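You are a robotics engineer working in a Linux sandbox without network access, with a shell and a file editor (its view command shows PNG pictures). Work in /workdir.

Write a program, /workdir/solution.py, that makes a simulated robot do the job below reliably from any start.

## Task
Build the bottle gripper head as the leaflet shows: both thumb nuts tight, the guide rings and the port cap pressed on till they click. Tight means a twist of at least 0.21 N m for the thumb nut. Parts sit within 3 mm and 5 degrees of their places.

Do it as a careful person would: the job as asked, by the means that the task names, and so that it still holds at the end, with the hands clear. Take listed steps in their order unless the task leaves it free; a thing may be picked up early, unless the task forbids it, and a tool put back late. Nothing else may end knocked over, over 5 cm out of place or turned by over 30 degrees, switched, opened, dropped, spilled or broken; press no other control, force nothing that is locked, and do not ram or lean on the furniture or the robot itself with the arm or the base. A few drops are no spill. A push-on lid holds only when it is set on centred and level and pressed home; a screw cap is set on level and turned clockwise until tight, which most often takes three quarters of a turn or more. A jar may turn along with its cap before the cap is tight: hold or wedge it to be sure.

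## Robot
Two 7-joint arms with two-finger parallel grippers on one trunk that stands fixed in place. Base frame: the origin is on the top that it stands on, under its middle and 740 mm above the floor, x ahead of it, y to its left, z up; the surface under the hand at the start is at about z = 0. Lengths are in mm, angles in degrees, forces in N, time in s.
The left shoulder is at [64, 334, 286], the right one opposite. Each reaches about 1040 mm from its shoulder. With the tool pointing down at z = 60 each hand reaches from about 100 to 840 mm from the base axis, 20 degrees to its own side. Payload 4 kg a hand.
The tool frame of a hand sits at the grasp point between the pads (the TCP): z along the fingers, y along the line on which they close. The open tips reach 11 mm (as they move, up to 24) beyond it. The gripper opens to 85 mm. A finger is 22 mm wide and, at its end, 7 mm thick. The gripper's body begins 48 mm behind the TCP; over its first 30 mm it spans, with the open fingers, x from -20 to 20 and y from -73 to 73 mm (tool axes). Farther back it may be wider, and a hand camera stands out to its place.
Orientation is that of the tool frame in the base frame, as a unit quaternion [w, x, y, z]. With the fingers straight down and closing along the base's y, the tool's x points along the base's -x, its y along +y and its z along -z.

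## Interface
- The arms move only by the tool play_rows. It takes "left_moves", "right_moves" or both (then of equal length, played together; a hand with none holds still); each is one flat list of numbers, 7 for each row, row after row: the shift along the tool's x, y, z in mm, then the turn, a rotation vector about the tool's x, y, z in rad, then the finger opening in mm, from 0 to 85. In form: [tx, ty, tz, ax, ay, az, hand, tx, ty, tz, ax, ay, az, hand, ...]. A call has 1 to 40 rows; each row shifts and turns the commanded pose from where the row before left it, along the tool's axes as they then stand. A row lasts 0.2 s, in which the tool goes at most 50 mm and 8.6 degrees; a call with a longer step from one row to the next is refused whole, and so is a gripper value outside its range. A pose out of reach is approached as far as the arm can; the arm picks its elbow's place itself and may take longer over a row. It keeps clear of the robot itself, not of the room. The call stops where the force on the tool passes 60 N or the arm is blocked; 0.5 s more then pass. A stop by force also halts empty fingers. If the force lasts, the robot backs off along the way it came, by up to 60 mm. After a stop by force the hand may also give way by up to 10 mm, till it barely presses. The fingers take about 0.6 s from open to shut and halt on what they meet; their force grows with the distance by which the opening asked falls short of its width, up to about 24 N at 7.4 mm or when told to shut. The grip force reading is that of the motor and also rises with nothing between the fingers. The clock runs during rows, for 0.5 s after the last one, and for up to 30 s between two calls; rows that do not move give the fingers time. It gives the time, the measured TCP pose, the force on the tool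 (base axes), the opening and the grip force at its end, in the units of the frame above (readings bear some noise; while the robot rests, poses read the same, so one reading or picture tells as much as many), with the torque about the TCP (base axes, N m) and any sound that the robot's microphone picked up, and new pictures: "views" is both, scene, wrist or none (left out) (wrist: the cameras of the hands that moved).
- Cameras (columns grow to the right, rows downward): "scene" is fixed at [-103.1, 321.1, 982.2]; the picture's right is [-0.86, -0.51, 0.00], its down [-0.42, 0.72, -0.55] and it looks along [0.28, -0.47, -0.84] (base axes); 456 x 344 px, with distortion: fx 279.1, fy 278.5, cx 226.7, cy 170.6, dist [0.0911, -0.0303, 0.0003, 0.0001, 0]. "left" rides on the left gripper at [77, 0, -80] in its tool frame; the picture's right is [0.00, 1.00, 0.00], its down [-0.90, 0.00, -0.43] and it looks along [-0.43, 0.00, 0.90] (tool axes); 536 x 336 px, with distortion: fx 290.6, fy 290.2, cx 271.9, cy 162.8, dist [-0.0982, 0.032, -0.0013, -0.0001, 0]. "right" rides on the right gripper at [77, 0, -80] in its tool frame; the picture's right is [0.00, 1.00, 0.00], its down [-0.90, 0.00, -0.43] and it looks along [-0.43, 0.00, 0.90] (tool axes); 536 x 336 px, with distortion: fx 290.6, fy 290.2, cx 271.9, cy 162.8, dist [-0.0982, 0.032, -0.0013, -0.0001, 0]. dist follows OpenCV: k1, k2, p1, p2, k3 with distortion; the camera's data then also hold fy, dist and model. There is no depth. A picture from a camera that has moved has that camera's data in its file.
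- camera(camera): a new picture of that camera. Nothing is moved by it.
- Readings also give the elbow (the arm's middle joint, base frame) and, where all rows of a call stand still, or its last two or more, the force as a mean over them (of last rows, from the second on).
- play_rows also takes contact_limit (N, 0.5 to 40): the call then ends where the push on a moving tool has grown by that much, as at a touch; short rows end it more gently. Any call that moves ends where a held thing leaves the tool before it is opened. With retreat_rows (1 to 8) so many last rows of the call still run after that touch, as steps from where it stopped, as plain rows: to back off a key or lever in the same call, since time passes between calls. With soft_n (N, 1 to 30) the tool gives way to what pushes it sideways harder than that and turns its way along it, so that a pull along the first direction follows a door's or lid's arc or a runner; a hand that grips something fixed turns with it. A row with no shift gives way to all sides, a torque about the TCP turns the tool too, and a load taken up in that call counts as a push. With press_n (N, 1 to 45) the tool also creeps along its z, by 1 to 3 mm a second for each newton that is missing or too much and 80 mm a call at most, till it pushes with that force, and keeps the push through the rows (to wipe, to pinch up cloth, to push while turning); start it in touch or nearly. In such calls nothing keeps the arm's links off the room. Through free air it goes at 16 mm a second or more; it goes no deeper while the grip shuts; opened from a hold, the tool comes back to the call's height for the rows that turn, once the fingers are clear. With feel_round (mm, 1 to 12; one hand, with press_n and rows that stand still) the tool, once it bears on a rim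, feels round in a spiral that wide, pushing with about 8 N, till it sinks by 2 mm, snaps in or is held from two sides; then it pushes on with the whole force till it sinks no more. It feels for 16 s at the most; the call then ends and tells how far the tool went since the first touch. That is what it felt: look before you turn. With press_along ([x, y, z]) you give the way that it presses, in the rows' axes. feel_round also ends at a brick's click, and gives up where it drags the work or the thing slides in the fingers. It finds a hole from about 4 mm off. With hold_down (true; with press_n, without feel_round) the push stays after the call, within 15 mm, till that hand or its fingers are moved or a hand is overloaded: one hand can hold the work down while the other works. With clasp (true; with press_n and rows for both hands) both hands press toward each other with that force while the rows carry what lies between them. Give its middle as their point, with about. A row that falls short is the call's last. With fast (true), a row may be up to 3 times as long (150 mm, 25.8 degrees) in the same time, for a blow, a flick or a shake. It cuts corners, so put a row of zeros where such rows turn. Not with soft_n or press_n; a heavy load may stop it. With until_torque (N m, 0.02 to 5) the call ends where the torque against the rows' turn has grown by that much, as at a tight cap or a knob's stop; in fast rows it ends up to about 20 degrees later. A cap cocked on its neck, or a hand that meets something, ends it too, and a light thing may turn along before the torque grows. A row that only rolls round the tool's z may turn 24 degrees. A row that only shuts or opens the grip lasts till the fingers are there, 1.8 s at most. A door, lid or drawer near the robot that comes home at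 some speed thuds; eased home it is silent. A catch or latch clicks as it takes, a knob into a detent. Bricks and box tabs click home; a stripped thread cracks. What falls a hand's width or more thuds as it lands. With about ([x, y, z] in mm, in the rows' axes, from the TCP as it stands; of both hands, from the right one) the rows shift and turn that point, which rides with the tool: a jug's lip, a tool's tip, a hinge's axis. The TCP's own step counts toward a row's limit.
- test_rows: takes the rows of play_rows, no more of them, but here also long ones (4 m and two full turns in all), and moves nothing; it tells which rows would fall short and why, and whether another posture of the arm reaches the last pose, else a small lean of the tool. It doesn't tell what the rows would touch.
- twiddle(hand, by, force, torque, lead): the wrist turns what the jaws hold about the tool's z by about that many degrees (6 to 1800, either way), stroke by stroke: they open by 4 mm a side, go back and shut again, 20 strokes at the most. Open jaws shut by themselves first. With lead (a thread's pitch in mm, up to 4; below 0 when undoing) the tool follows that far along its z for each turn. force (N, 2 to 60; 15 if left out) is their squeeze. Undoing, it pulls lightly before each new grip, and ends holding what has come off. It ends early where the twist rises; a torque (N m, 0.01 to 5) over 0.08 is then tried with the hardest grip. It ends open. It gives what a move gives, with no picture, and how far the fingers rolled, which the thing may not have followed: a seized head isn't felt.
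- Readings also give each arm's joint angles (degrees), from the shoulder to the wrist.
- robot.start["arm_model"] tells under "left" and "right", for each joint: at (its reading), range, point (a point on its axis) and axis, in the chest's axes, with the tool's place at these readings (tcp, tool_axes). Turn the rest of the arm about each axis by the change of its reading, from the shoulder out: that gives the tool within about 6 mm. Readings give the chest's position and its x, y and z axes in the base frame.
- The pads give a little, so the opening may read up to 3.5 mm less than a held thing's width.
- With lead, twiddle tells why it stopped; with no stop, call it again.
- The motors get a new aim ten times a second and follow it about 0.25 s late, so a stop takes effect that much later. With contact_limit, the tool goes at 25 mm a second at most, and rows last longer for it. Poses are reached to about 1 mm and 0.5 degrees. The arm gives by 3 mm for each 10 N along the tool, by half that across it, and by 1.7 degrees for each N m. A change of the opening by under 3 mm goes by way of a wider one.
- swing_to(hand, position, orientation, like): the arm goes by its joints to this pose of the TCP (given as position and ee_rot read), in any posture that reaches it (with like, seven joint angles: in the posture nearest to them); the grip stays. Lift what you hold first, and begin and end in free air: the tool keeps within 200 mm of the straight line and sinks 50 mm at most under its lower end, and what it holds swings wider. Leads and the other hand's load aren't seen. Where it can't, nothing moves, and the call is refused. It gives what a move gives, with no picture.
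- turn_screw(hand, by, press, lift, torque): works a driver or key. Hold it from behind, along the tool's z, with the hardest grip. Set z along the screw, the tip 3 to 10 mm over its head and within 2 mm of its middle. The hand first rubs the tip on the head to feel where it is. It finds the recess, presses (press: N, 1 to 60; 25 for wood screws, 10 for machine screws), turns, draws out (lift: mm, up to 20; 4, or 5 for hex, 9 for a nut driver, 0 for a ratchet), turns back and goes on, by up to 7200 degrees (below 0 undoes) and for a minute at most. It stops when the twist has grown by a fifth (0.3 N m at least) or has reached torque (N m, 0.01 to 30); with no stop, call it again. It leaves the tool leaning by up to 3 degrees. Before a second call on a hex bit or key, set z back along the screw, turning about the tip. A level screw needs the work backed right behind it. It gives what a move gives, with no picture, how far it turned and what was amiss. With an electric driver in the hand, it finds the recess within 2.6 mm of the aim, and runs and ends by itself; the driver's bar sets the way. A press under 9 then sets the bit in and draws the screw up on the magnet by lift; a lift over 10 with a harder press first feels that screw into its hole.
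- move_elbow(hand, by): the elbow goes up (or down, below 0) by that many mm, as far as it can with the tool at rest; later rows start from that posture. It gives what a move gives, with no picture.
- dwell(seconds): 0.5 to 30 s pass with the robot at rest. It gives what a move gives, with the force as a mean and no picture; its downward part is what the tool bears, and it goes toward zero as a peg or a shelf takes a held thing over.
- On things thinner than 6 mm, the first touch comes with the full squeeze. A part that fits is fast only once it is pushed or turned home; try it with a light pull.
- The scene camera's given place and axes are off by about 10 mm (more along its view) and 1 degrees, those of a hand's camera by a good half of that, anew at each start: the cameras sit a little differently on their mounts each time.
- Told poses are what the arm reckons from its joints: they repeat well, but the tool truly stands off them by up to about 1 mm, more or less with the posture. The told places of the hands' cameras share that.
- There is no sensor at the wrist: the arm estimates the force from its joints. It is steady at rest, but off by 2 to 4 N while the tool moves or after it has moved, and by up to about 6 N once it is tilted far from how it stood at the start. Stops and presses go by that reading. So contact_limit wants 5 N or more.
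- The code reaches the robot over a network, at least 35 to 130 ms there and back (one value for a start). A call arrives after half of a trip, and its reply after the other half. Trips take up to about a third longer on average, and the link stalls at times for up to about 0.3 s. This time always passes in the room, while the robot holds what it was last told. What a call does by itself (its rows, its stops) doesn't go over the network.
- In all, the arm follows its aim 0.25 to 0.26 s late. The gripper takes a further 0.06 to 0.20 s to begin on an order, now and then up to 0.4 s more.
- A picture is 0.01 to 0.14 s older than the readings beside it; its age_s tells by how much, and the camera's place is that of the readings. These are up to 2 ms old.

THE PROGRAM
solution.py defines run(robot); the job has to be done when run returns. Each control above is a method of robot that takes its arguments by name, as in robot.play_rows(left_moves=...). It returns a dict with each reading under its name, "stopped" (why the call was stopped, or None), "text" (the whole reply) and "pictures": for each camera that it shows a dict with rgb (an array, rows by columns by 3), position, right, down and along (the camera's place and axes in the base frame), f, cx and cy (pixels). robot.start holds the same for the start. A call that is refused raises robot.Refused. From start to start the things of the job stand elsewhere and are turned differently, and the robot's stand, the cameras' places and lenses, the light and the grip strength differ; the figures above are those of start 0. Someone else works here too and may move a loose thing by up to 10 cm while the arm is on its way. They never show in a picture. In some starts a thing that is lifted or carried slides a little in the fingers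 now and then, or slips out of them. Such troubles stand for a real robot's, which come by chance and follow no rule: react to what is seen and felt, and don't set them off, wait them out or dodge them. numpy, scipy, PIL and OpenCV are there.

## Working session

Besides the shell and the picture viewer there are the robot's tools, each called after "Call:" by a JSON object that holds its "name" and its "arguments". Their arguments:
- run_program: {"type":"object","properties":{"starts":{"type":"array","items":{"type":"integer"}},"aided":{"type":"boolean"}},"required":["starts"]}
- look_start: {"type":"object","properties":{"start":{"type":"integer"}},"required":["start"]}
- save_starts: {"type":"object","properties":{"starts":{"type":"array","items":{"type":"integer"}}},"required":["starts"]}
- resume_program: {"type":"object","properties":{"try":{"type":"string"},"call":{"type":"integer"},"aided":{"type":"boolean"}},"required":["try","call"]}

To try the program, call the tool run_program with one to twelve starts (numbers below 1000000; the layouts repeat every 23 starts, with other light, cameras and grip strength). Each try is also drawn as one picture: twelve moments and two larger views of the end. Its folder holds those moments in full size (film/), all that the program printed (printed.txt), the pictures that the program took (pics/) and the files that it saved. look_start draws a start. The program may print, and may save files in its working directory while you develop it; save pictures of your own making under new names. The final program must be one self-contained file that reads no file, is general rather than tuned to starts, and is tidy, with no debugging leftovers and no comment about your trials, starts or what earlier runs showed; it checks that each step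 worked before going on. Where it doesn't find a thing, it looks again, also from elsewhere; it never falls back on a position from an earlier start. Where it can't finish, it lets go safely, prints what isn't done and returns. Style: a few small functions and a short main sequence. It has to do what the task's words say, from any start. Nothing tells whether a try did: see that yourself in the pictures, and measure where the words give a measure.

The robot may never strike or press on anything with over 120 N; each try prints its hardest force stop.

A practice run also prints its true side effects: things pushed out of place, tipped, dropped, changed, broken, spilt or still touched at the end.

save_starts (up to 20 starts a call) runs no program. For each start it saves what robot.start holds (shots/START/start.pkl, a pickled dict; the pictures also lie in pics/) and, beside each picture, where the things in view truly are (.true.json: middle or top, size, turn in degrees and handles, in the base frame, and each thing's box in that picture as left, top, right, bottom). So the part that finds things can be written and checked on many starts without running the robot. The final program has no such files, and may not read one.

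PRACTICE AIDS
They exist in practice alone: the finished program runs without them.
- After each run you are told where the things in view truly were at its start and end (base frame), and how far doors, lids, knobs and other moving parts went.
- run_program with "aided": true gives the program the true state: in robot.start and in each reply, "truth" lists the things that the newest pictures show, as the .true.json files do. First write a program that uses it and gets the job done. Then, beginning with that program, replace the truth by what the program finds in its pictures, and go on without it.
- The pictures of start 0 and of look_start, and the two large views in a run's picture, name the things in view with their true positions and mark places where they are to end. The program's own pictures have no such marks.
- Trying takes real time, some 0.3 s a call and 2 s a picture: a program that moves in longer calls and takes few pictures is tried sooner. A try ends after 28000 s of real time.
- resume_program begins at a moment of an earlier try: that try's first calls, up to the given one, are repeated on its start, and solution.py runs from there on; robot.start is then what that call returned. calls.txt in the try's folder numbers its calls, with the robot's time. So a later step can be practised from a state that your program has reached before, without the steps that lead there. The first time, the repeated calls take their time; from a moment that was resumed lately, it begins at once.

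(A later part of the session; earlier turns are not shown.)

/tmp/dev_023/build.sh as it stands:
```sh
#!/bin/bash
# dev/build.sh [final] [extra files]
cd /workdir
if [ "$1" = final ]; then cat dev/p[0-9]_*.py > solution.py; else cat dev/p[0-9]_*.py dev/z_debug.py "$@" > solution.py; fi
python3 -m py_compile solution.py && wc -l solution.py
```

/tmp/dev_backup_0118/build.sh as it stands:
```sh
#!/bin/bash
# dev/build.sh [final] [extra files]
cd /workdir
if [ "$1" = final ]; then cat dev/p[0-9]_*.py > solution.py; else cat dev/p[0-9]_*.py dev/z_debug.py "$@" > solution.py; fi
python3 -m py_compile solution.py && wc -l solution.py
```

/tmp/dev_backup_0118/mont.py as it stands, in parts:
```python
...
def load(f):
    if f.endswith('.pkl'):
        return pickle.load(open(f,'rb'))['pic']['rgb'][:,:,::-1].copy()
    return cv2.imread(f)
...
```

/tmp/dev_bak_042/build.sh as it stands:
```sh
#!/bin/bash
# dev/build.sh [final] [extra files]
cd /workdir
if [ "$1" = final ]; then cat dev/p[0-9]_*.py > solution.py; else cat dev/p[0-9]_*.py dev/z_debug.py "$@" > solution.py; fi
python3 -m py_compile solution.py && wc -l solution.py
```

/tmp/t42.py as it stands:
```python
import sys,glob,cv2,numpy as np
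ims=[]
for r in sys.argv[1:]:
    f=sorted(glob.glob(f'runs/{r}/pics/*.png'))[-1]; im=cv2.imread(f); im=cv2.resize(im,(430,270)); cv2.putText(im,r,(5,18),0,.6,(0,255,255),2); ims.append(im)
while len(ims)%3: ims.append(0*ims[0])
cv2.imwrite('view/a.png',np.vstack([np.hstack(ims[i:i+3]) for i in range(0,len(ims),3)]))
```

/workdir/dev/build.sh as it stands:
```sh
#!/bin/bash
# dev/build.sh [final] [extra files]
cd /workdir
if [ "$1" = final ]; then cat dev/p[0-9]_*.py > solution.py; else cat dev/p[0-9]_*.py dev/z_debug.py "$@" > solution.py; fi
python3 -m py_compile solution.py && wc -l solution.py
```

Call:
{"name": "run_program", "arguments": {"starts": [138,139,140,141,142,143,144,145,146,147,148,149], "aided": false}}

```text
start 138: the program ran to its end; ended at 1075 s after 496 calls; force stops 0; side effects: none; picture: runs/048_start138/film.png
truly, at the start (base frame, mm): buffer ring middle [173.0, -122.0, 4.0], turned -61.0 degrees; gripper bell middle [343.0, 217.0, 35.0], turned 120.0 degrees; rubber liner middle [321.0, -248.0, 26.0], turned -112.0 degrees; buffer ring middle [313.0, 92.0, 4.0], turned 6.0 degrees; gripper bell middle [65.0, 225.0, 35.0], turned 95.0 degrees; rubber liner middle [291.0, -495.0, 26.0], turned -10.0 degrees; buffer ring middle [231.0, 23.0, 4.0], turned -177.0 degrees; gripper bell middle [138.0, -18.0, 35.0], turned 40.0 degrees; rubber liner middle [219.0, -454.0, 26.0], turned 164.0 degrees; clamp plate middle [396.0, -27.0, 15.0], turned -90.0 degrees; guide ring middle [267.0, -574.0, 10.0], turned 57.0 degrees; guide ring middle [334.0, -398.0, 10.0], turned 3.0 degrees; guide ring middle [28.0, -511.0, 10.0], turned 109.0 degrees; thumb nut middle [104.0, -238.0, 14.0], turned 46.0 degrees;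 thumb nut middle [298.0, -648.0, 14.0], turned 166.0 degrees; port cap middle [310.0, -168.0, 12.0], turned 45.0 degrees
truly, at the end (base frame, mm): buffer ring middle [265.0, -282.0, 49.0], turned -70.0 degrees; gripper bell middle [265.0, -118.0, 88.0], turned 121.0 degrees; rubber liner middle [265.0, -200.0, 97.0], turned -122.0 degrees; gripper bell middle [265.0, -282.0, 88.0], turned 135.0 degrees; rubber liner middle [264.0, -118.0, 97.0], turned 30.0 degrees; gripper bell middle [265.0, -200.0, 88.0], turned 40.0 degrees; rubber liner middle [265.0, -283.0, 97.0], turned -179.0 degrees; clamp plate middle [264.0, -200.0, 62.0], turned -90.0 degrees; guide ring middle [265.0, -200.0, 125.0], turned 87.0 degrees; guide ring middle [265.0, -118.0, 125.0], turned 53.0 degrees; guide ring middle [265.0, -282.0, 125.0], turned 179.0 degrees; thumb nut middle [265.0, -347.0, 79.0], turned -66.0 degrees; thumb nut middle [265.0, -53.0, 79.0], turned -115.0 degrees; port cap middle [203.0, -200.0, 47.0], turned -144.0 degrees
sim 1075 s, real 1574 s, cpu 95 s, calls 496

start 139: the program ran to its end; ended at 966 s after 452 calls; force stops 0; side effects: none; picture: runs/048_start139/film.png
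truly, at the start (base frame, mm): buffer ring middle [11.0, 143.0, 4.0], turned -76.0 degrees; gripper bell middle [175.0, 398.0, 35.0], turned -120.0 degrees; rubber liner middle [351.0, -102.0, 26.0], turned 60.0 degrees; buffer ring middle [168.0, 255.0, 4.0], turned 65.0 degrees; gripper bell middle [265.0, 418.0, 35.0], turned 95.0 degrees; rubber liner middle [456.0, -261.0, 26.0], turned 157.0 degrees; gripper bell middle [132.0, 507.0, 35.0], turned -93.0 degrees; rubber liner middle [213.0, -193.0, 26.0], turned -65.0 degrees; clamp plate middle [344.0, 159.0, 17.0], turned -89.0 degrees; guide ring middle [20.0, -157.0, 10.0], turned 68.0 degrees; guide ring middle [323.0, -181.0, 10.0], turned 71.0 degrees; guide ring middle [343.0, -439.0, 10.0], turned 4.0 degrees; thumb nut middle [93.0, -50.0, 14.0], turned -88.0 degrees; thumb nut middle [113.0, -131.0, 14.0], turned -74.0 degrees; port cap middle [410.0, -155.0, 12.0], turned 101.0 degrees; leaflet middle [526.0, 128.0, 133.0], turned -98.0 degrees
truly, at the end (base frame, mm): gripper bell middle [215.0, -33.0, 88.0], turned 161.0 degrees; rubber liner middle [215.0, 133.0, 97.0], turned 76.0 degrees; gripper bell middle [215.0, 50.0, 88.0], turned 37.0 degrees; rubber liner middle [214.0, -32.0, 97.0], turned 157.0 degrees; gripper bell middle [215.0, 133.0, 88.0], turned 157.0 degrees; rubber liner middle [215.0, 50.0, 97.0], turned -63.0 degrees; clamp plate middle [215.0, 51.0, 62.0], turned -90.0 degrees; guide ring middle [215.0, 133.0, 125.0], turned 57.0 degrees; guide ring middle [215.0, 50.0, 125.0], turned 72.0 degrees; guide ring middle [215.0, -33.0, 125.0], turned 74.0 degrees; thumb nut middle [215.0, 197.0, 79.0], turned -122.0 degrees; thumb nut middle [215.0, -97.0, 79.0], turned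 -138.0 degrees; port cap middle [153.0, 50.0, 47.0], turned 91.0 degrees
sim 966 s, real 1481 s, cpu 65 s, calls 452

start 140: the program ran to its end; ended at 1196 s after 530 calls; force stops 0; side effects: none; picture: runs/048_start140/film.png
truly, at the start (base frame, mm): buffer ring middle [216.0, 30.0, 4.0], turned 50.0 degrees; gripper bell middle [42.0, -97.0, 35.0], turned -102.0 degrees; rubber liner middle [180.0, -772.0, 26.0], turned -39.0 degrees; buffer ring middle [122.0, 144.0, 4.0], turned -20.0 degrees; gripper bell middle [130.0, 53.0, 35.0], turned -70.0 degrees; rubber liner middle [197.0, -382.0, 26.0], turned -91.0 degrees; buffer ring middle [150.0, -104.0, 4.0], turned -27.0 degrees; gripper bell middle [389.0, 44.0, 35.0], turned 84.0 degrees; rubber liner middle [351.0, -672.0, 26.0], turned -35.0 degrees; clamp plate middle [350.0, -179.0, 11.0], turned -100.0 degrees; guide ring middle [136.0, -224.0, 10.0], turned 142.0 degrees; guide ring middle [15.0, -659.0, 10.0], turned -3.0 degrees; guide ring middle [119.0, -692.0, 10.0], turned 170.0 degrees; thumb nut middle [381.0, -381.0, 14.0], turned -10.0 degrees; thumb nut middle [118.0, -495.0, 14.0], turned -122.0 degrees; port cap middle [428.0, -512.0, 12.0], turned -141.0 degrees
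truly, at the end (base frame, mm): gripper bell middle [265.0, -382.0, 88.0], turned 179.0 degrees; rubber liner middle [266.0, -300.0, 97.0], turned 68.0 degrees; gripper bell middle [265.0, -218.0, 88.0], turned -70.0 degrees; rubber liner middle [265.0, -382.0, 97.0], turned -148.0 degrees; gripper bell middle [265.0, -300.0, 88.0], turned 84.0 degrees; rubber liner middle [266.0, -217.0, 97.0], turned -25.0 degrees; clamp plate middle [265.0, -300.0, 62.0], turned -90.0 degrees; guide ring middle [265.0, -382.0, 125.0], turned 143.0 degrees; guide ring middle [265.0, -218.0, 125.0], turned 107.0 degrees; guide ring middle [265.0, -300.0, 125.0], turned -101.0 degrees; thumb nut middle [265.0, -153.0, 79.0], turned 86.0 degrees; thumb nut middle [265.0, -447.0, 79.0], turned -137.0 degrees; port cap middle [203.0, -300.0, 47.0], turned -61.0 degrees
Trouble: a clamp plate slipped out of the fingers.
sim 1196 s, real 1830 s, cpu 154 s, calls 530

start 141: the program ran to its end; ended at 995 s after 486 calls; force stops 0; side effects: none; picture: runs/048_start141/film.png
truly, at the start (base frame, mm): gripper bell middle [172.0, -55.0, 35.0], turned -14.0 degrees; rubber liner middle [18.0, -476.0, 26.0], turned -127.0 degrees; buffer ring middle [179.0, 398.0, 4.0], turned 176.0 degrees; gripper bell middle [209.0, 157.0, 35.0], turned -178.0 degrees; rubber liner middle [378.0, -212.0, 26.0], turned -90.0 degrees; buffer ring middle [323.0, -39.0, 4.0], turned 70.0 degrees; gripper bell middle [64.0, 115.0, 35.0], turned 53.0 degrees; rubber liner middle [373.0, -494.0, 26.0], turned 148.0 degrees; clamp plate middle [404.0, 22.0, 17.0], turned -91.0 degrees; guide ring middle [117.0, -239.0, 10.0], turned -169.0 degrees; guide ring middle [217.0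, -579.0, 10.0], turned -96.0 degrees; guide ring middle [257.0, -305.0, 10.0], turned -104.0 degrees; thumb nut middle [192.0, -419.0, 14.0], turned 143.0 degrees; thumb nut middle [304.0, -471.0, 14.0], turned -156.0 degrees; port cap middle [416.0, -347.0, 12.0], turned 169.0 degrees; leaflet middle [555.0, -15.0, 133.0], turned -88.0 degrees
truly, at the end (base frame, mm): gripper bell middle [264.0, -18.0, 88.0], turned 15.0 degrees; rubber liner middle [265.0, -183.0, 97.0], turned -20.0 degrees; gripper bell middle [265.0, -100.0, 88.0], turned -178.0 degrees; rubber liner middle [264.0, -101.0, 97.0], turned -92.0 degrees; gripper bell middle [265.0, -183.0, 88.0], turned 43.0 degrees; rubber liner middle [264.0, -18.0, 97.0], turned -124.0 degrees; clamp plate middle [265.0, -100.0, 62.0], turned -90.0 degrees; guide ring middle [265.0, -183.0, 125.0], turned 131.0 degrees; guide ring middle [265.0, -100.0, 125.0], turned -66.0 degrees; guide ring middle [264.0, -18.0, 125.0], turned -104.0 degrees; thumb nut middle [265.0, -247.0, 79.0], turned 118.0 degrees; thumb nut middle [265.0, 47.0, 79.0], turned -102.0 degrees; port cap middle [203.0, -100.0, 47.0], turned -152.0 degrees
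Trouble: a buffer ring slipped out of the fingers.
Trouble: a buffer ring slipped out of the fingers.
Trouble: a gripper bell is no longer where it was seen.
sim 995 s, real 1504 s, cpu 75 s, calls 486

start 142: the program ran to its end; ended at 1067 s after 524 calls; force stops 0; side effects: none; picture: runs/048_start142/film.png
truly, at the start (base frame, mm): buffer ring middle [329.0, 718.0, 4.0], turned -7.0 degrees; gripper bell middle [68.0, 530.0, 35.0], turned 123.0 degrees; rubber liner middle [311.0, -107.0, 26.0], turned 52.0 degrees; buffer ring middle [16.0, 621.0, 4.0], turned -129.0 degrees; gripper bell middle [390.0, 517.0, 35.0], turned -100.0 degrees; rubber liner middle [434.0, -14.0, 26.0], turned 48.0 degrees; buffer ring middle [210.0, 480.0, 4.0], turned 64.0 degrees; gripper bell middle [463.0, 621.0, 35.0], turned -25.0 degrees; rubber liner middle [365.0, -314.0, 26.0], turned 41.0 degrees; clamp plate middle [352.0, 285.0, 15.0], turned -102.0 degrees; guide ring middle [429.0, -205.0, 10.0], turned 178.0 degrees; guide ring middle [150.0, 83.0, 10.0], turned 134.0 degrees; thumb nut middle [372.0, 84.0, 14.0], turned 117.0 degrees; thumb nut middle [135.0, 209.0, 14.0], turned 166.0 degrees; port cap middle [236.0, -99.0, 12.0], turned 87.0 degrees; leaflet middle [592.0, 226.0, 133.0], turned -93.0 degrees
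truly, at the end (base frame, mm): gripper bell middle [265.0, 118.0, 88.0], turned 3.0 degrees; rubber liner middle [265.0, 282.0, 97.0], turned 51.0 degrees; gripper bell middle [265.0, 200.0, 88.0], turned -100.0 degrees; rubber liner middle [264.0, 199.0, 97.0], turned 80.0 degrees; gripper bell middle [265.0, 282.0, 88.0], turned -25.0 degrees; rubber liner middle [265.0, 118.0, 97.0], turned 43.0 degrees; clamp plate middle [265.0, 200.0, 62.0], turned 90.0 degrees; guide ring middle [265.0, 200.0, 125.0], turned 178.0 degrees; guide ring middle [265.0, 282.0, 125.0], turned 134.0 degrees; guide ring middle [265.0, 118.0, 125.0], turned 108.0 degrees; thumb nut middle [265.0, 347.0, 79.0], turned 132.0 degrees; thumb nut middle [265.0, 53.0, 79.0], turned 124.0 degrees; port cap middle [203.0, 200.0, 47.0], turned 86.0 degrees
Trouble: the fingers did not get a thumb nut.
sim 1067 s, real 1582 s, cpu 77 s, calls 524

start 143: the program ran to its end; ended at 1064 s after 518 calls; force stops 0; side effects: none; picture: runs/048_start143/film.png
truly, at the start (base frame, mm): buffer ring middle [214.0, 464.0, 4.0], turned -81.0 degrees; gripper bell middle [-5.0, 426.0, 35.0], turned -56.0 degrees; rubber liner middle [323.0, -119.0, 26.0], turned 161.0 degrees; buffer ring middle [302.0, 603.0, 4.0], turned -7.0 degrees; gripper bell middle [380.0, 592.0, 35.0], turned -172.0 degrees; rubber liner middle [56.0, -193.0, 26.0], turned 42.0 degrees; buffer ring middle [188.0, 597.0, 4.0], turned 41.0 degrees; gripper bell middle [290.0, 769.0, 35.0], turned -156.0 degrees; rubber liner middle [216.0, -86.0, 26.0], turned -28.0 degrees; clamp plate middle [340.0, 380.0, 17.0], turned -90.0 degrees; guide ring middle [353.0, 99.0, 10.0], turned 8.0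 degrees; guide ring middle [263.0, -238.0, 10.0], turned -170.0 degrees; guide ring middle [41.0, 183.0, 10.0], turned -49.0 degrees; thumb nut middle [297.0, 1.0, 14.0], turned 160.0 degrees; thumb nut middle [45.0, -106.0, 14.0], turned 38.0 degrees; port cap middle [251.0, -151.0, 12.0], turned -16.0 degrees
truly, at the end (base frame, mm): buffer ring middle [215.0, 332.0, 49.0], turned -98.0 degrees; gripper bell middle [214.0, 167.0, 88.0], turned 133.0 degrees; rubber liner middle [214.0, 333.0, 97.0], turned -162.0 degrees; buffer ring middle [215.0, 168.0, 49.0], turned -86.0 degrees; gripper bell middle [215.0, 250.0, 88.0], turned 148.0 degrees; rubber liner middle [214.0, 167.0, 97.0], turned -9.0 degrees; buffer ring middle [215.0, 250.0, 49.0], turned -68.0 degrees; gripper bell middle [215.0, 332.0, 88.0], turned 153.0 degrees; rubber liner middle [215.0, 250.0, 97.0], turned 13.0 degrees; clamp plate middle [214.0, 251.0, 62.0], turned -90.0 degrees; guide ring middle [215.0, 250.0, 125.0], turned 28.0 degrees; guide ring middle [214.0, 167.0, 125.0], turned -159.0 degrees; guide ring middle [215.0, 332.0, 125.0], turned -29.0 degrees; thumb nut middle [215.0, 397.0, 79.0], turned 178.0 degrees; thumb nut middle [215.0, 103.0, 79.0], turned -8.0 degrees; port cap middle [153.0, 250.0, 47.0], turned -126.0 degrees
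Trouble: a gripper bell slipped out of the fingers.
Trouble: the left arm fell short of its way.
sim 1064 s, real 1634 s, cpu 92 s, calls 518

start 144: the program ran to its end; ended at 1356 s after 596 calls; force stops 0; side effects: none; picture: runs/048_start144/film.png
truly, at the start (base frame, mm): buffer ring middle [90.0, 171.0, 4.0], turned 27.0 degrees; rubber liner middle [160.0, -427.0, 26.0], turned 118.0 degrees; gripper bell middle [331.0, 100.0, 35.0], turned 112.0 degrees; rubber liner middle [274.0, -798.0, 26.0], turned 80.0 degrees; buffer ring middle [178.0, 21.0, 4.0], turned -85.0 degrees; gripper bell middle [221.0, 93.0, 35.0], turned -88.0 degrees; rubber liner middle [430.0, -623.0, 26.0], turned 41.0 degrees; clamp plate middle [418.0, -160.0, 16.0], turned -94.0 degrees; guide ring middle [193.0, -535.0, 10.0], turned -174.0 degrees; guide ring middle [40.0, -652.0, 10.0], turned 57.0 degrees; guide ring middle [234.0, -682.0, 10.0], turned 177.0 degrees; thumb nut middle [230.0, -600.0, 14.0], turned 133.0 degrees; thumb nut middle [400.0, -493.0, 14.0], turned -19.0 degrees; port cap middle [320.0, -335.0, 12.0], turned 124.0 degrees; leaflet middle [591.0, -376.0, 133.0], turned -88.0 degrees; safety goggles middle [580.0, -850.0, 37.0], turned -75.0 degrees
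truly, at the end (base frame, mm): gripper bell middle [264.0, -218.0, 88.0], turned 82.0 degrees; rubber liner middle [264.0, -382.0, 97.0], turned 128.0 degrees; gripper bell middle [264.0, -300.0, 88.0], turned 110.0 degrees; rubber liner middle [264.0, -300.0, 97.0], turned 173.0 degrees; gripper bell middle [265.0, -383.0, 88.0], turned -119.0 degrees; rubber liner middle [264.0, -218.0, 97.0], turned 123.0 degrees; clamp plate middle [265.0, -300.0, 62.0], turned 90.0 degrees; guide ring middle [265.0, -383.0, 125.0], turned -170.0 degrees; guide ring middle [264.0, -218.0, 125.0], turned 158.0 degrees; guide ring middle [264.0, -300.0, 125.0], turned -133.0 degrees; thumb nut middle [265.0, -447.0, 79.0], turned 133.0 degrees; thumb nut middle [265.0, -153.0, 79.0], turned 78.0 degrees; port cap middle [203.0, -300.0, 47.0], turned 148.0 degrees; miniature bottle middle [220.0, 837.0, 69.0], turned -90.0 degrees
Trouble: a gripper bell slipped out of the fingers.
Trouble: the fingers did not get a clamp plate.
Trouble: a clamp plate slipped out of the fingers.
Trouble: a rubber liner did not go on.
sim 1356 s, real 1957 s, cpu 157 s, calls 596

start 145: the program ran to its end; ended at 1040 s after 483 calls; force stops 0; side effects: none; picture: runs/048_start145/film.png
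truly, at the start (base frame, mm): buffer ring middle [569.0, 132.0, 4.0], turned 122.0 degrees; gripper bell middle [294.0, 138.0, 35.0], turned -6.0 degrees; rubber liner middle [412.0, 150.0, 26.0], turned -58.0 degrees; buffer ring middle [722.0, 16.0, 4.0], turned 44.0 degrees; gripper bell middle [608.0, 274.0, 35.0], turned -87.0 degrees; rubber liner middle [222.0, 191.0, 26.0], turned 96.0 degrees; buffer ring middle [883.0, 22.0, 4.0], turned -140.0 degrees; gripper bell middle [757.0, 99.0, 35.0], turned 96.0 degrees; rubber liner middle [-95.0, -55.0, 26.0], turned 59.0 degrees; clamp plate middle [443.0, -102.0, 15.0], turned 179.0 degrees; guide ring middle [190.0, 83.0, 10.0], turned 13.0 degrees; guide ring middle [306.0, 268.0, 10.0], turned 18.0 degrees; guide ring middle [123.0, 255.0, 10.0], turned -180.0 degrees; thumb nut middle [406.0, -10.0, 14.0], turned -1.0 degrees; thumb nut middle [178.0, -135.0, 14.0], turned 123.0 degrees; port cap middle [97.0, -129.0, 12.0], turned 4.0 degrees
truly, at the end (base frame, mm): gripper bell middle [400.0, 35.0, 88.0], turned -6.0 degrees; rubber liner middle [400.0, 35.0, 97.0], turned -56.0 degrees; gripper bell middle [482.0, 34.0, 88.0], turned -118.0 degrees; rubber liner middle [482.0, 34.0, 97.0], turned 99.0 degrees; gripper bell middle [317.0, 35.0, 88.0], turned 95.0 degrees; rubber liner middle [317.0, 35.0, 97.0], turned 178.0 degrees; clamp plate middle [399.0, 35.0, 62.0], turned 180.0 degrees; guide ring middle [400.0, 35.0, 125.0], turned 74.0 degrees; guide ring middle [482.0, 34.0, 125.0], turned 16.0 degrees; guide ring middle [317.0, 35.0, 125.0], turned -160.0 degrees; thumb nut middle [253.0, 35.0, 79.0], turned -55.0 degrees; thumb nut middle [547.0, 35.0, 79.0], turned 95.0 degrees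; port cap middle [400.0, 97.0, 47.0], turned -56.0 degrees
Trouble: the fingers did not get a guide ring.
sim 1040 s, real 1618 s, cpu 102 s, calls 483

start 146: the program ran to its end; ended at 1154 s after 516 calls; force stops 0; side effects: none; picture: runs/048_start146/film.png
truly, at the start (base frame, mm): gripper bell middle [272.0, -273.0, 35.0], turned -72.0 degrees; rubber liner middle [594.0, 135.0, 26.0], turned -46.0 degrees; buffer ring middle [115.0, -62.0, 4.0], turned 66.0 degrees; gripper bell middle [-124.0, -169.0, 35.0], turned -144.0 degrees; rubber liner middle [872.0, 53.0, 26.0], turned -174.0 degrees; buffer ring middle [82.0, 42.0, 4.0], turned 13.0 degrees; gripper bell middle [-119.0, 11.0, 35.0], turned 94.0 degrees; rubber liner middle [662.0, 13.0, 26.0], turned -61.0 degrees; clamp plate middle [255.0, 85.0, 17.0], turned -9.0 degrees; guide ring middle [441.0, -284.0, 10.0], turned -144.0 degrees; guide ring middle [731.0, 110.0, 10.0], turned -82.0 degrees; guide ring middle [824.0, -24.0, 10.0], turned 115.0 degrees; thumb nut middle [678.0, -134.0, 14.0], turned 166.0 degrees; thumb nut middle [381.0, -188.0, 14.0], turned 99.0 degrees; port cap middle [718.0, -42.0, 12.0], turned 165.0 degrees; leaflet middle [344.0, 290.0, 133.0], turned 0.0 degrees
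truly, at the end (base frame, mm): gripper bell middle [400.0, -35.0, 88.0], turned -72.0 degrees; rubber liner middle [318.0, -35.0, 97.0], turned -43.0 degrees; gripper bell middle [317.0, -35.0, 88.0], turned -175.0 degrees; rubber liner middle [482.0, -35.0, 97.0], turned 166.0 degrees; gripper bell middle [482.0, -35.0, 88.0], turned -36.0 degrees; rubber liner middle [399.0, -35.0, 97.0], turned -60.0 degrees; clamp plate middle [401.0, -35.0, 62.0], turned 0.0 degrees; guide ring middle [317.0, -35.0, 125.0], turned -144.0 degrees; guide ring middle [400.0, -35.0, 125.0], turned -82.0 degrees; guide ring middle [482.0, -35.0, 125.0], turned 125.0 degrees; thumb nut middle [253.0, -35.0, 79.0], turned 138.0 degrees; thumb nut middle [547.0, -35.0, 79.0], turned 73.0 degrees; port cap middle [400.0, -97.0, 47.0], turned -145.0 degrees
sim 1154 s, real 1651 s, cpu 103 s, calls 516

start 147: the program ran to its end; ended at 1443 s after 618 calls; force stops 0; side effects: none; picture: runs/048_start147/film.png
truly, at the start (base frame, mm): gripper bell middle [355.0, 654.0, 35.0], turned -23.0 degrees; rubber liner middle [379.0, -50.0, 26.0], turned 30.0 degrees; buffer ring middle [196.0, 552.0, 4.0], turned -50.0 degrees; gripper bell middle [113.0, 686.0, 35.0], turned -3.0 degrees; rubber liner middle [304.0, -157.0, 26.0], turned -5.0 degrees; buffer ring middle [272.0, 475.0, 4.0], turned -115.0 degrees; gripper bell middle [167.0, 455.0, 35.0], turned 67.0 degrees; rubber liner middle [425.0, -256.0, 26.0], turned 43.0 degrees; clamp plate middle [374.0, 347.0, 17.0], turned -90.0 degrees; guide ring middle [200.0, 245.0, 10.0], turned 114.0 degrees; guide ring middle [167.0, -313.0, 10.0], turned 95.0 degrees; thumb nut middle [441.0, 58.0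, 14.0], turned 151.0 degrees; thumb nut middle [269.0, -59.0, 14.0], turned -152.0 degrees; port cap middle [312.0, 192.0, 12.0], turned 160.0 degrees; leaflet middle [585.0, 189.0, 133.0], turned -92.0 degrees; dust mask middle [580.0, 720.0, 32.0], turned -96.0 degrees
truly, at the end (base frame, mm): gripper bell middle [265.0, 200.0, 88.0], turned -39.0 degrees; rubber liner middle [265.0, 283.0, 97.0], turned 71.0 degrees; gripper bell middle [265.0, 283.0, 88.0], turned -53.0 degrees; rubber liner middle [266.0, 200.0, 97.0], turned 29.0 degrees; gripper bell middle [265.0, 118.0, 88.0], turned -45.0 degrees; rubber liner middle [264.0, 118.0, 97.0], turned 47.0 degrees; clamp plate middle [265.0, 201.0, 62.0], turned 90.0 degrees; guide ring middle [265.0, 118.0, 125.0], turned 117.0 degrees; guide ring middle [265.0, 283.0, 125.0], turned 75.0 degrees; guide ring middle [265.0, 200.0, 125.0], turned 36.0 degrees; thumb nut middle [265.0, 347.0, 79.0], turned -82.0 degrees; port cap middle [203.0, 200.0, 47.0], turned -20.0 degrees
Trouble: a gripper bell slipped out of the fingers.
Trouble: the left arm fell short of its way.
Trouble: a thumb nut slipped out of the fingers.
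Trouble: a thumb nut is not where it was put.
sim 1443 s, real 2093 s, cpu 319 s, calls 618

start 148: the program ran to its end; ended at 986 s after 469 calls; force stops 0; side effects: none; picture: runs/048_start148/film.png
truly, at the start (base frame, mm): buffer ring middle [166.0, 329.0, 4.0], turned 172.0 degrees; gripper bell middle [138.0, 206.0, 35.0], turned 178.0 degrees; rubber liner middle [169.0, -393.0, 26.0], turned 94.0 degrees; buffer ring middle [129.0, 18.0, 4.0], turned -172.0 degrees; gripper bell middle [289.0, 143.0, 35.0], turned 94.0 degrees; rubber liner middle [190.0, -480.0, 26.0], turned -57.0 degrees; buffer ring middle [444.0, 267.0, 4.0], turned -3.0 degrees; gripper bell middle [321.0, 360.0, 35.0], turned -21.0 degrees; rubber liner middle [329.0, -296.0, 26.0], turned 87.0 degrees; clamp plate middle [390.0, 24.0, 17.0], turned -90.0 degrees; guide ring middle [135.0, -216.0, 10.0], turned 121.0 degrees; guide ring middle [318.0, -414.0, 10.0], turned 174.0 degrees; guide ring middle [232.0, -606.0, 10.0], turned 148.0 degrees; thumb nut middle [235.0, -303.0, 14.0], turned -65.0 degrees; port cap middle [317.0, -47.0, 12.0], turned 114.0 degrees; leaflet middle [563.0, -190.0, 133.0], turned -83.0 degrees
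truly, at the end (base frame, mm): gripper bell middle [265.0, -183.0, 88.0], turned 170.0 degrees; rubber liner middle [264.0, -183.0, 97.0], turned 74.0 degrees; gripper bell middle [265.0, -100.0, 88.0], turned 94.0 degrees; rubber liner middle [264.0, -17.0, 97.0], turned 12.0 degrees; gripper bell middle [265.0, -18.0, 88.0], turned -22.0 degrees; rubber liner middle [266.0, -100.0, 97.0], turned 89.0 degrees; clamp plate middle [265.0, -100.0, 62.0], turned -90.0 degrees; guide ring middle [265.0, -100.0, 125.0], turned 121.0 degrees; guide ring middle [265.0, -183.0, 125.0], turned -146.0 degrees; guide ring middle [265.0, -18.0, 125.0], turned -92.0 degrees; thumb nut middle [265.0, 47.0, 79.0], turned -86.0 degrees; thumb nut middle [265.0, -247.0, 79.0], turned 119.0 degrees; port cap middle [203.0, -100.0, 47.0], turned -107.0 degrees
Trouble: the fingers did not get a gripper bell.
sim 986 s, real 1490 s, cpu 85 s, calls 469

start 149: the program ran to its end; ended at 1043 s after 475 calls; force stops 0; side effects: none; picture: runs/048_start149/film.png
truly, at the start (base frame, mm): buffer ring middle [121.0, 186.0, 4.0], turned -5.0 degrees; rubber liner middle [132.0, 14.0, 26.0], turned -140.0 degrees; gripper bell middle [298.0, 414.0, 35.0], turned 19.0 degrees; rubber liner middle [322.0, -524.0, 26.0], turned 75.0 degrees; buffer ring middle [287.0, 327.0, 4.0], turned 148.0 degrees; gripper bell middle [156.0, 293.0, 35.0], turned -151.0 degrees; rubber liner middle [389.0, -421.0, 26.0], turned -34.0 degrees; clamp plate middle [308.0, 20.0, 12.0], turned -97.0 degrees; guide ring middle [320.0, -236.0, 10.0], turned -155.0 degrees; guide ring middle [67.0, -125.0, 10.0], turned 83.0 degrees; guide ring middle [145.0, -528.0, 10.0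], turned 91.0 degrees; thumb nut middle [225.0, -336.0, 14.0], turned 141.0 degrees; thumb nut middle [404.0, -282.0, 14.0], turned 89.0 degrees; port cap middle [173.0, -302.0, 12.0], turned 149.0 degrees; leaflet middle [524.0, -15.0, 133.0], turned -88.0 degrees; safety goggles middle [530.0, -600.0, 37.0], turned -75.0 degrees
truly, at the end (base frame, mm): gripper bell middle [215.0, 33.0, 88.0], turned 49.0 degrees; rubber liner middle [215.0, -50.0, 97.0], turned -129.0 degrees; gripper bell middle [214.0, -50.0, 88.0], turned -21.0 degrees; buffer ring middle [215.0, 32.0, 49.0], turned 148.0 degrees; gripper bell middle [215.0, -132.0, 88.0], turned -101.0 degrees; rubber liner middle [215.0, -132.0, 97.0], turned -24.0 degrees; clamp plate middle [215.0, -51.0, 62.0], turned -90.0 degrees; guide ring middle [214.0, -50.0, 125.0], turned -155.0 degrees; guide ring middle [215.0, 33.0, 125.0], turned 83.0 degrees; guide ring middle [215.0, -132.0, 125.0], turned -159.0 degrees; thumb nut middle [215.0, -197.0, 79.0], turned 70.0 degrees; thumb nut middle [215.0, 97.0, 79.0], turned 75.0 degrees; port cap middle [153.0, -50.0, 47.0], turned 19.0 degrees
sim 1043 s, real 1564 s, cpu 80 s, calls 475
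```

```bash
cd /workdir; dev/build.sh final; cp solution.py dev/old/final048.py; cat /tmp/t43.out
```

```text
1436 solution.py
```

```bash
cd /workdir; python3 - <<'E'
import pickle,numpy as np,collections
r=pickle.load(open('/tmp/t43.pkl','rb'))
t=collections.defaultdict(list)
for k,n,l,g,go,c,p,ax in r: t[n,l,int(g//20)].append(np.isinf(c))
for n in sorted({x[0] for x in t}):
    for l in (False,True):
        if (n,l,0) in t: print(n,'lying' if l else 'upright',[f'{sum(t[n,l,b])}/{len(t[n,l,b])}' for b in range(3)])
E
for s in 141 143 144 147; do echo == $s; grep -B4 -A1 "TROUBLE" runs/048_start$s/log.txt | cut -c1-300 | grep -v "^--" | awk '!/SHOWS/' ; done | head -120
```

```text
buffer ring upright ['9/17', '0/6', '3/9']
gripper bell upright ['0/6', '0/5', '0/5']
gripper bell lying ['1/6', '0/6', '0/4']
guide ring upright ['1/7', '0/4', '0/5']
guide ring lying ['0/4', '0/6', '0/6']
port cap upright ['0/3', '0/8', '0/5']
port cap lying ['1/2', '0/5', '0/9']
rubber liner upright ['2/5', '0/5', '0/6']
rubber liner lying ['2/6', '1/5', '0/5']
thumb nut upright ['1/5', '0/6', '0/5']
thumb nut lying ['2/7', '0/6', '0/3']
== 141
 151.6    #76 r play_ 3  [180.8 396.1  27.1] [150.   22.2   0.5] w 39.6 F [ 2.2 -2.  -2.1] Tz -0.12 j 64 77 -32 f42  
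 152.7    #77 r play_ 3  [180.6 396.   96.7] [149.7  21.9  -0. ] w 39.6 F [ 1.6 -2.  -0.2] Tz -0.06 j 65 72 -31 f42  
 152.7 INSERT (right, [82.5  0.  45. ])
 155.1    #78 r play_ 19  [198.8 259.4 190.7] [171.8  21.6  -0.5] w 27.1 F [ 1.8 -2.3  2.1] Tz -0.09 j 52 55 -39 f0 STOP heard: thud | stopped in row 8 (right hand): the held thing left the tool; the commanded pose is now the measured one
 155.1 TROUBLE in insert a buffer ring slipped out of the fingers
 209.5    #100 r play_ 1  [ 264.3 -178.3  124.5] [-110.7   21.8    2.8] w 37.9 F [-0.6 -4.  -0.5] Tz 0.07 j 16 32 -46 f40  
 210.2    #101 r play_ 1  [ 265.2 -178.7   98.6] [-111.2   21.4    3.1] w 37.9 F [ 1.1 -3.4 -0.4] Tz 0.01 j 18 35 -43 f40  
 211.0    #102 r play_ 1  [ 265.4 -178.5   99.2] [-111.4   21.4    3.2] w 37.9 F [ 1.6 -2.9 -0.5] Tz -0.04 j 18 35 -43 f40  
 212.1    #103 r play_ 10 {'contact_limit': 8} [ 262.2 -176.7   95.9] [-111.1   21.4    2.4] w 28.1 F [-6.  -0.7  3. ] Tz 0.04 j 18 36 -43 f4 STOP 
 212.1 TROUBLE in insert a buffer ring slipped out of the fingers
 245.3    #126 r play_ 3  [ 263.7 -101.3  187.3] [-129.5   -0.1    0.6] w 54.8 F [ 2.  -3.1 -0.3] Tz -0.13 j 7 15 -50 f0  
 248.1    #127 r play_ 11  [ 66.6 121.8 134.3] [-129.9   -0.     0.3] w 54.8 F [-0.6 -2.8  0.5] Tz -0.02 j 63 37 -40 f0  
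 248.1    picture v035 #128 pick
 248.1    fit in confirm <gripper bell [ 66.8 120.9   0. ] [0. 0. 0.]> moved [-0.3 -0.3  0. ] [0. 0. 0.] share 0.23
 248.1 TROUBLE in confirm a gripper bell is no longer where it was seen
 248.1 TROUBLE in pick a gripper bell is no longer where it was seen
== 143
 227.3    #120 l play_ 1 {'contact_limit': 10.0} [ -9.2 434.4 101.4] [-59.9  32.9   0.1] w 54.8 F [ 0.5 -1.1  0.1] Tz 0.04 j -85 36 52 f0  
 229.2    #121 l play_ 1 {'contact_limit': 8.0} [-10.2 434.6  67.1] [-59.9  32.9   0.1] w 54.8 F [-0.5  1.  -1.1] Tz -0.02 j -89 41 47 f0  
 230.6    #122 l play_ 3  [-10.2 434.7  67.2] [-60.4  33.    0.1] w 44.8 F [-2.2  1.6 -1. ] Tz 0.15 j -88 41 47 f43  
 231.9    #123 l play_ 3  [ -9.3 435.4 137. ] [-59.6  32.6  -0.4] w 31.6 F [-0.8  1.6 -1.5] Tz -0.02 j -79 29 57 f0  
 231.9 TROUBLE in pick a gripper bell slipped out of the fingers
 231.9    presence 0.00
 232.9    #125 l play_ 16  [ -9.1 434.8 139.7] [-59.6  33.   -0.3] w 31.6 F [ 0.4 -0.7 -0.6] Tz 0.02 j -79 29 57 f0 STOP stopped in row 2 (left hand): the held thing left the tool; the commanded pose is now the measured one
 233.8    #126 l play_ 13  [ 25.3 401.1 167.1] [-74.1  29.8   2.9] w 31.6 F [-0.2  1.8 -1.4] Tz -0.07 j -63 13 60 f0  left hand out of reach, approached as far as the arm can: row 2 (row 2: the arm would meet the robot's body; short by 9.0 mm and 2.0 degrees)
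 237.0    #127 l play_ 6  [ 24.8 401.7 400.1] [-74.   29.6   2.8] w 31.6 F [ 0.5  0.2 -1.3] Tz -0.01 j -94 -12 15 f0  
 237.0 TROUBLE in shows the left arm fell short of its way
== 144
 256.2    #126 r play_ 1 {'contact_limit': 10.0} [221.8  91.5 100.7] [-150.     6.8   -0.2] w 54.9 F [-0.6  0.7 -0.7] Tz 0.09 j 39 45 -44 f0  
 258.3    #127 r play_ 1 {'contact_limit': 8.0} [221.   91.6  65.7] [-150.2    7.2    0.1] w 54.9 F [-0.3  0.2  0.3] Tz 0.22 j 41 48 -42 f0  
 259.9    #128 r play_ 3  [221.   91.6  66. ] [-150.2    7.1    0.1] w 44.8 F [-0.1  0.4  0.7] Tz 0.09 j 41 48 -42 f30  
 261.3    #129 r play_ 3  [221.1  92.7 135.7] [-150.2    7.1    0.1] w 31.5 F [-0.4 -0.5 -0.9] Tz 0.0 j 39 43 -46 f0  
 261.3 TROUBLE in pick a gripper bell slipped out of the fingers
 378.6    #179 l play_ 1 {'contact_limit': 8.0} [562.   80.2  21.6] [134.6  -0.2   0.2] w 69.3 F [-0.3  1.7  7.3] Tz 0.19 j 22 52 -8 f2  
 380.2    #180 l play_ 3  [562.4  77.   25.6] [134.5  -0.5   0.2] w 47.2 F [-2.  -0.6 10.8] Tz 0.02 j 22 52 -9 f3  
 382.5    #181 l play_ 3  [562.1  77.4  25.7] [134.5  -0.4   0.4] w 68.2 F [-0.8  1.5  2.4] Tz -0.02 j 21 52 -9 f0  
 383.9    #182 l play_ 3  [561.1  83.4  86.5] [135.   -0.2  -0.6] w 68.2 F [-0.9  1.8  1.4] Tz -0.04 j 21 46 -9 f0  
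 383.9 TROUBLE in pick the fingers did not get a clamp plate
 426.0    picture v049 #201 insert
 426.0    fit in check_grip <clamp plate [ 354.1 -300.8  175.8] [90.2 -0.3 -0.1]> moved [ 0.2 -0.  -0.2] [ 0.4 -0.1 -0.1] share 0.81
 426.0    fit in measure_head <thing [ 264.4 -300.6    0. ] [-89.9   0.    0. ]> moved [-0.5  0.8  0. ] [ 0.  0. -0.] share 0.66
 427.7    #202 l play_ 3  [ 289.4 -301.   180.5] [90.2  0.1 -0.1] w 46.5 F [-1.9  0.4  2.5] Tz 0.02 j 66 59 -17 f0 STOP stopped in row 3 (left hand): the held thing left the tool; the commanded pose is now the measured one
 427.7 TROUBLE in insert a clamp plate slipped out of the fingers
1052.7    #451 r play_ 13 {'contact_limit': 8} [ 264.2 -300.2  182.1] [170.6   7.1   0. ] w 36.0 F [-0.7  1.5 -0.7] Tz 0.09 j 12 2 6 f30 STOP 
1069.9    #452 r play_ 3 {'press_n': 10, 'feel_round': 3} [ 265.2 -300.8  181.1] [170.2   5.2   0.3] w 36.0 F [0.9 0.5 6.6] Tz 0.1 j 11 1 6 f30  the right tool went since the first touch: [0.4, -0.6, -0.7]
1071.1    #453 r play_ 11 {'contact_limit': 8} [ 264.5 -300.6  181.1] [170.1   5.    0.3] w 36.0 F [-0.4  0.2 -0.6] Tz 0.12 j 11 1 5 f30 STOP 
1072.3    #454 r play_ 3  [ 262.4 -300.1  239.4] [170.8   7.8   0.1] w 36.0 F [ 0.1  0.6 -2.1] Tz -0.09 j 11 -4 6 f30  
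1072.3 TROUBLE in insert a rubber liner did not go on
1072.3 SET_DOWN (right, (<rubber liner [ 160. -120.    0.] [0. 0. 0.]>, <rubber liner [ 160. -240.    0.] [0. 0. 0.]>, <rubber liner [280. -40.   0.] [0. 0. 0.]>, <rubber liner [ 160. -360.    0.] [0. 0. 0.]>, <rubber liner [160.   0.   0.] [0. 0. 0.]>))
== 147
 250.1    #126 l play_ 1 {'contact_limit': 10.0} [169.7 459.4 102.1] [-129.8   21.9   -0.1] w 54.7 F [ 1.  -1.7 -0.6] Tz -0.09 j -35 22 19 f0  
 252.1    #127 l play_ 1 {'contact_limit': 8.0} [169.2 458.2  66.6] [-130.2   21.9   -0.1] w 54.7 F [ 1.8 -0.6 -0.9] Tz -0.06 j -37 29 17 f0  
 253.8    #128 l play_ 3  [169.4 458.4  67. ] [-130.3   21.9    0. ] w 44.6 F [ 1.2 -1.1  0.6] Tz -0.2 j -37 29 17 f35  
 255.0    #129 l play_ 3  [170.8 458.6 136.9] [-130.2   22.    -0.3] w 31.7 F [ 1.3  0.2 -0.2] Tz -0.07 j -33 16 20 f0  
 255.0 TROUBLE in pick a gripper bell slipped out of the fingers
 255.0    presence 0.00
 256.1    #131 l play_ 27  [170.5 458.2 137. ] [-130.1   22.1   -0.4] w 32.0 F [ 1.5 -0.7 -0.2] Tz -0.19 j -33 16 20 f0 STOP stopped in row 1 (left hand): the held thing left the tool; the commanded pose is now the measured one
 258.1    #132 l play_ 22  [175.6 343.  192.9] [-81.5  21.8  -0.9] w 32.0 F [ 0.7 -0.7 -0.6] Tz 0.02 j -28 -9 20 f0  left hand out of reach, approached as far as the arm can: row 7 (row 7: the arm would meet the robot's body; short by 15.0 mm and 6.0 degrees)
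 260.0    #133 l play_ 6  [175.6 342.9 400.6] [-81.6  21.6  -0.7] w 32.0 F [ 0.4 -0.8 -0.2] Tz -0.04 j -28 -22 13 f0  
 260.0 TROUBLE in shows the left arm fell short of its way
 384.4    #192 r play_ 3  [441.7  59.   39.4] [-170.2   -6.5    0.1] w 27.7 F [-0.1 -2.3  2.8] Tz -0.16 j 33 49 -25 f36  
 385.7    #193 r play_ 3  [441.9  58.7 109.2] [-169.7   -7.1   -0. ] w 27.7 F [-0.4 -1.4  0.2] Tz -0.21 j 31 43 -28 f36  
 385.7 INSERT (right, [-147.     0.    73.5])
 388.7    #194 r play_ 12  [287.8 322.7 191.4] [-116.3   -6.6   -0.4] w 15.5 F [-4.5  1.1  0.6] Tz -0.2 j 60 59 -38 f0 STOP heard: thud | stopped in row 12 (right hand): the held thing left the tool; the commanded pose is now the measured one
 388.7 TROUBLE in insert a thumb nut slipped out of the fingers
```

```bash
cd /workdir; python3 /tmp/t42.py 048_start1{47,49,44}; awk '/MOUNT \(thumb/{n=1} /MOUNT \(rubber/{n=0} n' runs/048_start147/log.txt | grep -v "#" | cut -c1-260 | head -70
```

```text
 362.7 MOUNT (thumb nut, [-147.     0.    73.5])
 362.7    plan -> (<thumb nut [441.8  58.8   0. ] [0. 0. 0.]>, right, <thumb nut [-5.3  0.  39.2] [180.   7. 180.]>, None) cpu 1.0
 362.7 PICK (<thumb nut [441.8  58.8   0. ] [0. 0. 0.]>, right, <thumb nut [-5.3  0.  39.2] [180.   7. 180.]>)
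 378.5    fit in confirm <thumb nut [441.8  58.8   0. ] [0. 0. 0.]> moved [-0.5  0.4  0. ] [0. 0. 0.] share 0.76
 385.7 INSERT (right, [-147.     0.    73.5])
 388.7 TROUBLE in insert a thumb nut slipped out of the fingers
 388.7 SHOWS (thumb nut, [-147.     0.    73.5])
 388.7    presence 0.11
 395.9    presence 0.15
 400.5    presence 0.19
 400.5    shows -> False cpu 0.2
 400.5 SEARCH (thumb nut, ([384.8 155.7 100.1], [384.8 155.7 100.1]))
 406.0    search -> True cpu 4.0
 406.0    plan -> (<thumb nut [269.1 -58.9   0. ] [0. 0. 0.]>, right, <thumb nut [-5.3  0.  39.2] [180.   7. 180.]>, None) cpu 0.7
 406.0 PICK (<thumb nut [269.1 -58.9   0. ] [0. 0. 0.]>, right, <thumb nut [-5.3  0.  39.2] [180.   7. 180.]>)
 415.8    fit in confirm <thumb nut [269.1 -58.9   0. ] [0. 0. 0.]> moved [-0.5  0.   0. ] [0. 0. 0.] share 0.74
 423.0 INSERT (right, [-147.     0.    73.5])
 426.5    fit in check_grip <thumb nut [266.4 347.3 130.6] [49.7  0.3 -0. ]> moved [ 0.3  1.7 -0.4] [ 0.2 -1.4 -0. ] share 0.62
 426.5    fit in measure_head <thing [264.7 200.4   0. ] [-90.1   0.    0. ]> moved [-0.3 -0.1  0. ] [0. 0. 0.] share 0.76
 433.7 SHOWS (thumb nut, [-147.     0.    73.5])
 433.7    presence 0.13
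 437.5    presence 0.18
 443.3    presence 0.44
 443.3    shows -> False cpu 0.2
 443.3 SHOWS (thumb nut, [-147.     0.    73.5])
 443.3    presence 0.45
 448.1    presence 0.11
 463.4    presence 0.16
 463.4    shows -> False cpu 0.2
 463.4 SEARCH (thumb nut, ([264.7 347.7  73.5], [264.7 347.7  73.5]))
 473.2    search -> True cpu 3.2
 473.2    plan -> (<thumb nut [384.7  95.9  14. ] [84.2 90.   0. ]>, left, <thumb nut [15.4  0.  32.7] [180. -45. 180.]>, <thumb nut [160.   0.   0.] [0. 0. 0.]>) cpu 68.0
 473.2 PICK (<thumb nut [384.7  95.9  14. ] [84.2 90.   0. ]>, left, <thumb nut [15.4  0.  32.7] [180. -45. 180.]>)
 512.2    fit in confirm <thumb nut [384.7  95.9  14. ] [84.2 90.   0. ]> moved [ 0.  -0.9  0.7] [-0.5  0.   0. ] share 0.65
 520.6 SET_DOWN (left, (<thumb nut [160.   0.   0.] [0. 0. 0.]>))
 533.7    plan -> (<thumb nut [160.   0.   0.] [0. 0. 0.]>, left, <thumb nut [ 8.9  0.  39.3] [180. -14. 180.]>, None) cpu 15.0
 533.7 PICK (<thumb nut [160.   0.   0.] [0. 0. 0.]>, left, <thumb nut [ 8.9  0.  39.3] [180. -14. 180.]>)
 552.6    fit in confirm <thumb nut [160.   0.   0.] [0. 0. 0.]> moved [-0.1  0.1  0. ] [0. 0. 0.] share 0.82
 559.9 INSERT (left, [-147.     0.    73.5])
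 563.9    fit in check_grip <thumb nut [262.6 348.5 130.8] [80.5  0.1 -0.1]> moved [-0.5 -0.5  0.5] [-0.8 -0.7 -0. ] share 0.77
 563.9    fit in measure_head <thing [264.6 200.7   0. ] [-90.1   0.    0. ]> moved [0.8 0.  0. ] [0. 0. 0.] share 0.73
 571.2 SHOWS (thumb nut, [-147.     0.    73.5])
 571.2    presence 1.83
 571.2    shows -> True cpu 0.0
 571.2 TIGHTEN ([-147.     0.    73.5])
 586.8    fit in tighten <thumb nut [264.7 346.9  73.5] [-90.   0.   0.]> moved [0.2 0.2 0. ] [0. 0. 0.] share 0.87
 819.1 MOUNT (thumb nut, [147.    0.   73.5])
 819.1    plan -> (<thumb nut [253.7 424.3  14. ] [-98.7  90.    0. ]>, left, <thumb nut [20.   0.  19.4] [  0. -90.   0.]>, <thumb nut [150.1   9.9  14. ] [-45.  90.   0.]>) cpu 31.3
 819.1 PICK (<thumb nut [253.7 424.3  14. ] [-98.7  90.    0. ]>, left, <thumb nut [20.   0.  19.4] [  0. -90.   0.]>)
 862.2    fit in confirm <thumb nut [253.7 424.3  14. ] [-98.7  90.    0. ]> moved [-0.   0.1 -0.1] [ 0.8  0.  -0. ] share 0.68
 870.6 SET_DOWN (left, (<thumb nut [150.1   9.9  14. ] [-45.  90.   0.]>))
 889.1    plan -> (<thumb nut [150.1   9.9  14. ] [-45.  90.   0.]>, left, <thumb nut [-15.4   0.   32.7] [180.  45. 180.]>, <thumb nut [ 240. -200.    0.] [0. 0. 0.]>) cpu 34.3
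 889.1 PICK (<thumb nut [150.1   9.9  14. ] [-45.  90.   0.]>, left, <thumb nut [-15.4   0.   32.7] [180.  45. 180.]>)
 927.1    fit in confirm <thumb nut [150.1   9.9  14. ] [-45.  90.   0.]> moved [0.  1.2 0.5] [-3.1  0.  -0. ] share 0.55
 934.8 SET_DOWN (left, (<thumb nut [ 240. -200.    0.] [0. 0. 0.]>))
 948.6    plan -> (<thumb nut [ 240. -200.    0.] [0. 0. 0.]>, left, <thumb nut [ 0.   0.  38.4] [180.   0. 180.]>, None) cpu 0.4
 948.6 PICK (<thumb nut [ 240. -200.    0.] [0. 0. 0.]>, left, <thumb nut [ 0.   0.  38.4] [180.   0. 180.]>)
 953.8    fit in confirm <thumb nut [ 240. -200.    0.] [0. 0. 0.]> moved [ 0.5 -0.4  0. ] [0. 0. 0.] share 0.73
 961.0 INSERT (left, [147.    0.   73.5])
 963.8    fit in check_grip <thumb nut [264.8  53.5 131.4] [10.   0.4  0. ]> moved [-0.5 -0.5  0.3] [-0.9  0.5 -0. ] share 0.76
 963.8    fit in measure_head <thing [264.6 199.9   0. ] [-90.   0.   0.]> moved [0.8 0.2 0. ] [0. 0. 0.] share 0.69
 971.1 SHOWS (thumb nut, [147.    0.   73.5])
 971.1    presence 1.68
 971.1    shows -> True cpu 0.0
 971.1 TIGHTEN ([147.    0.   73.5])
 979.7    fit in tighten <thumb nut [264.8  52.2  73.5] [-90.   0.   0.]> moved [-0.1 -0.2  0. ] [0. 0. 0.] share 0.73
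```

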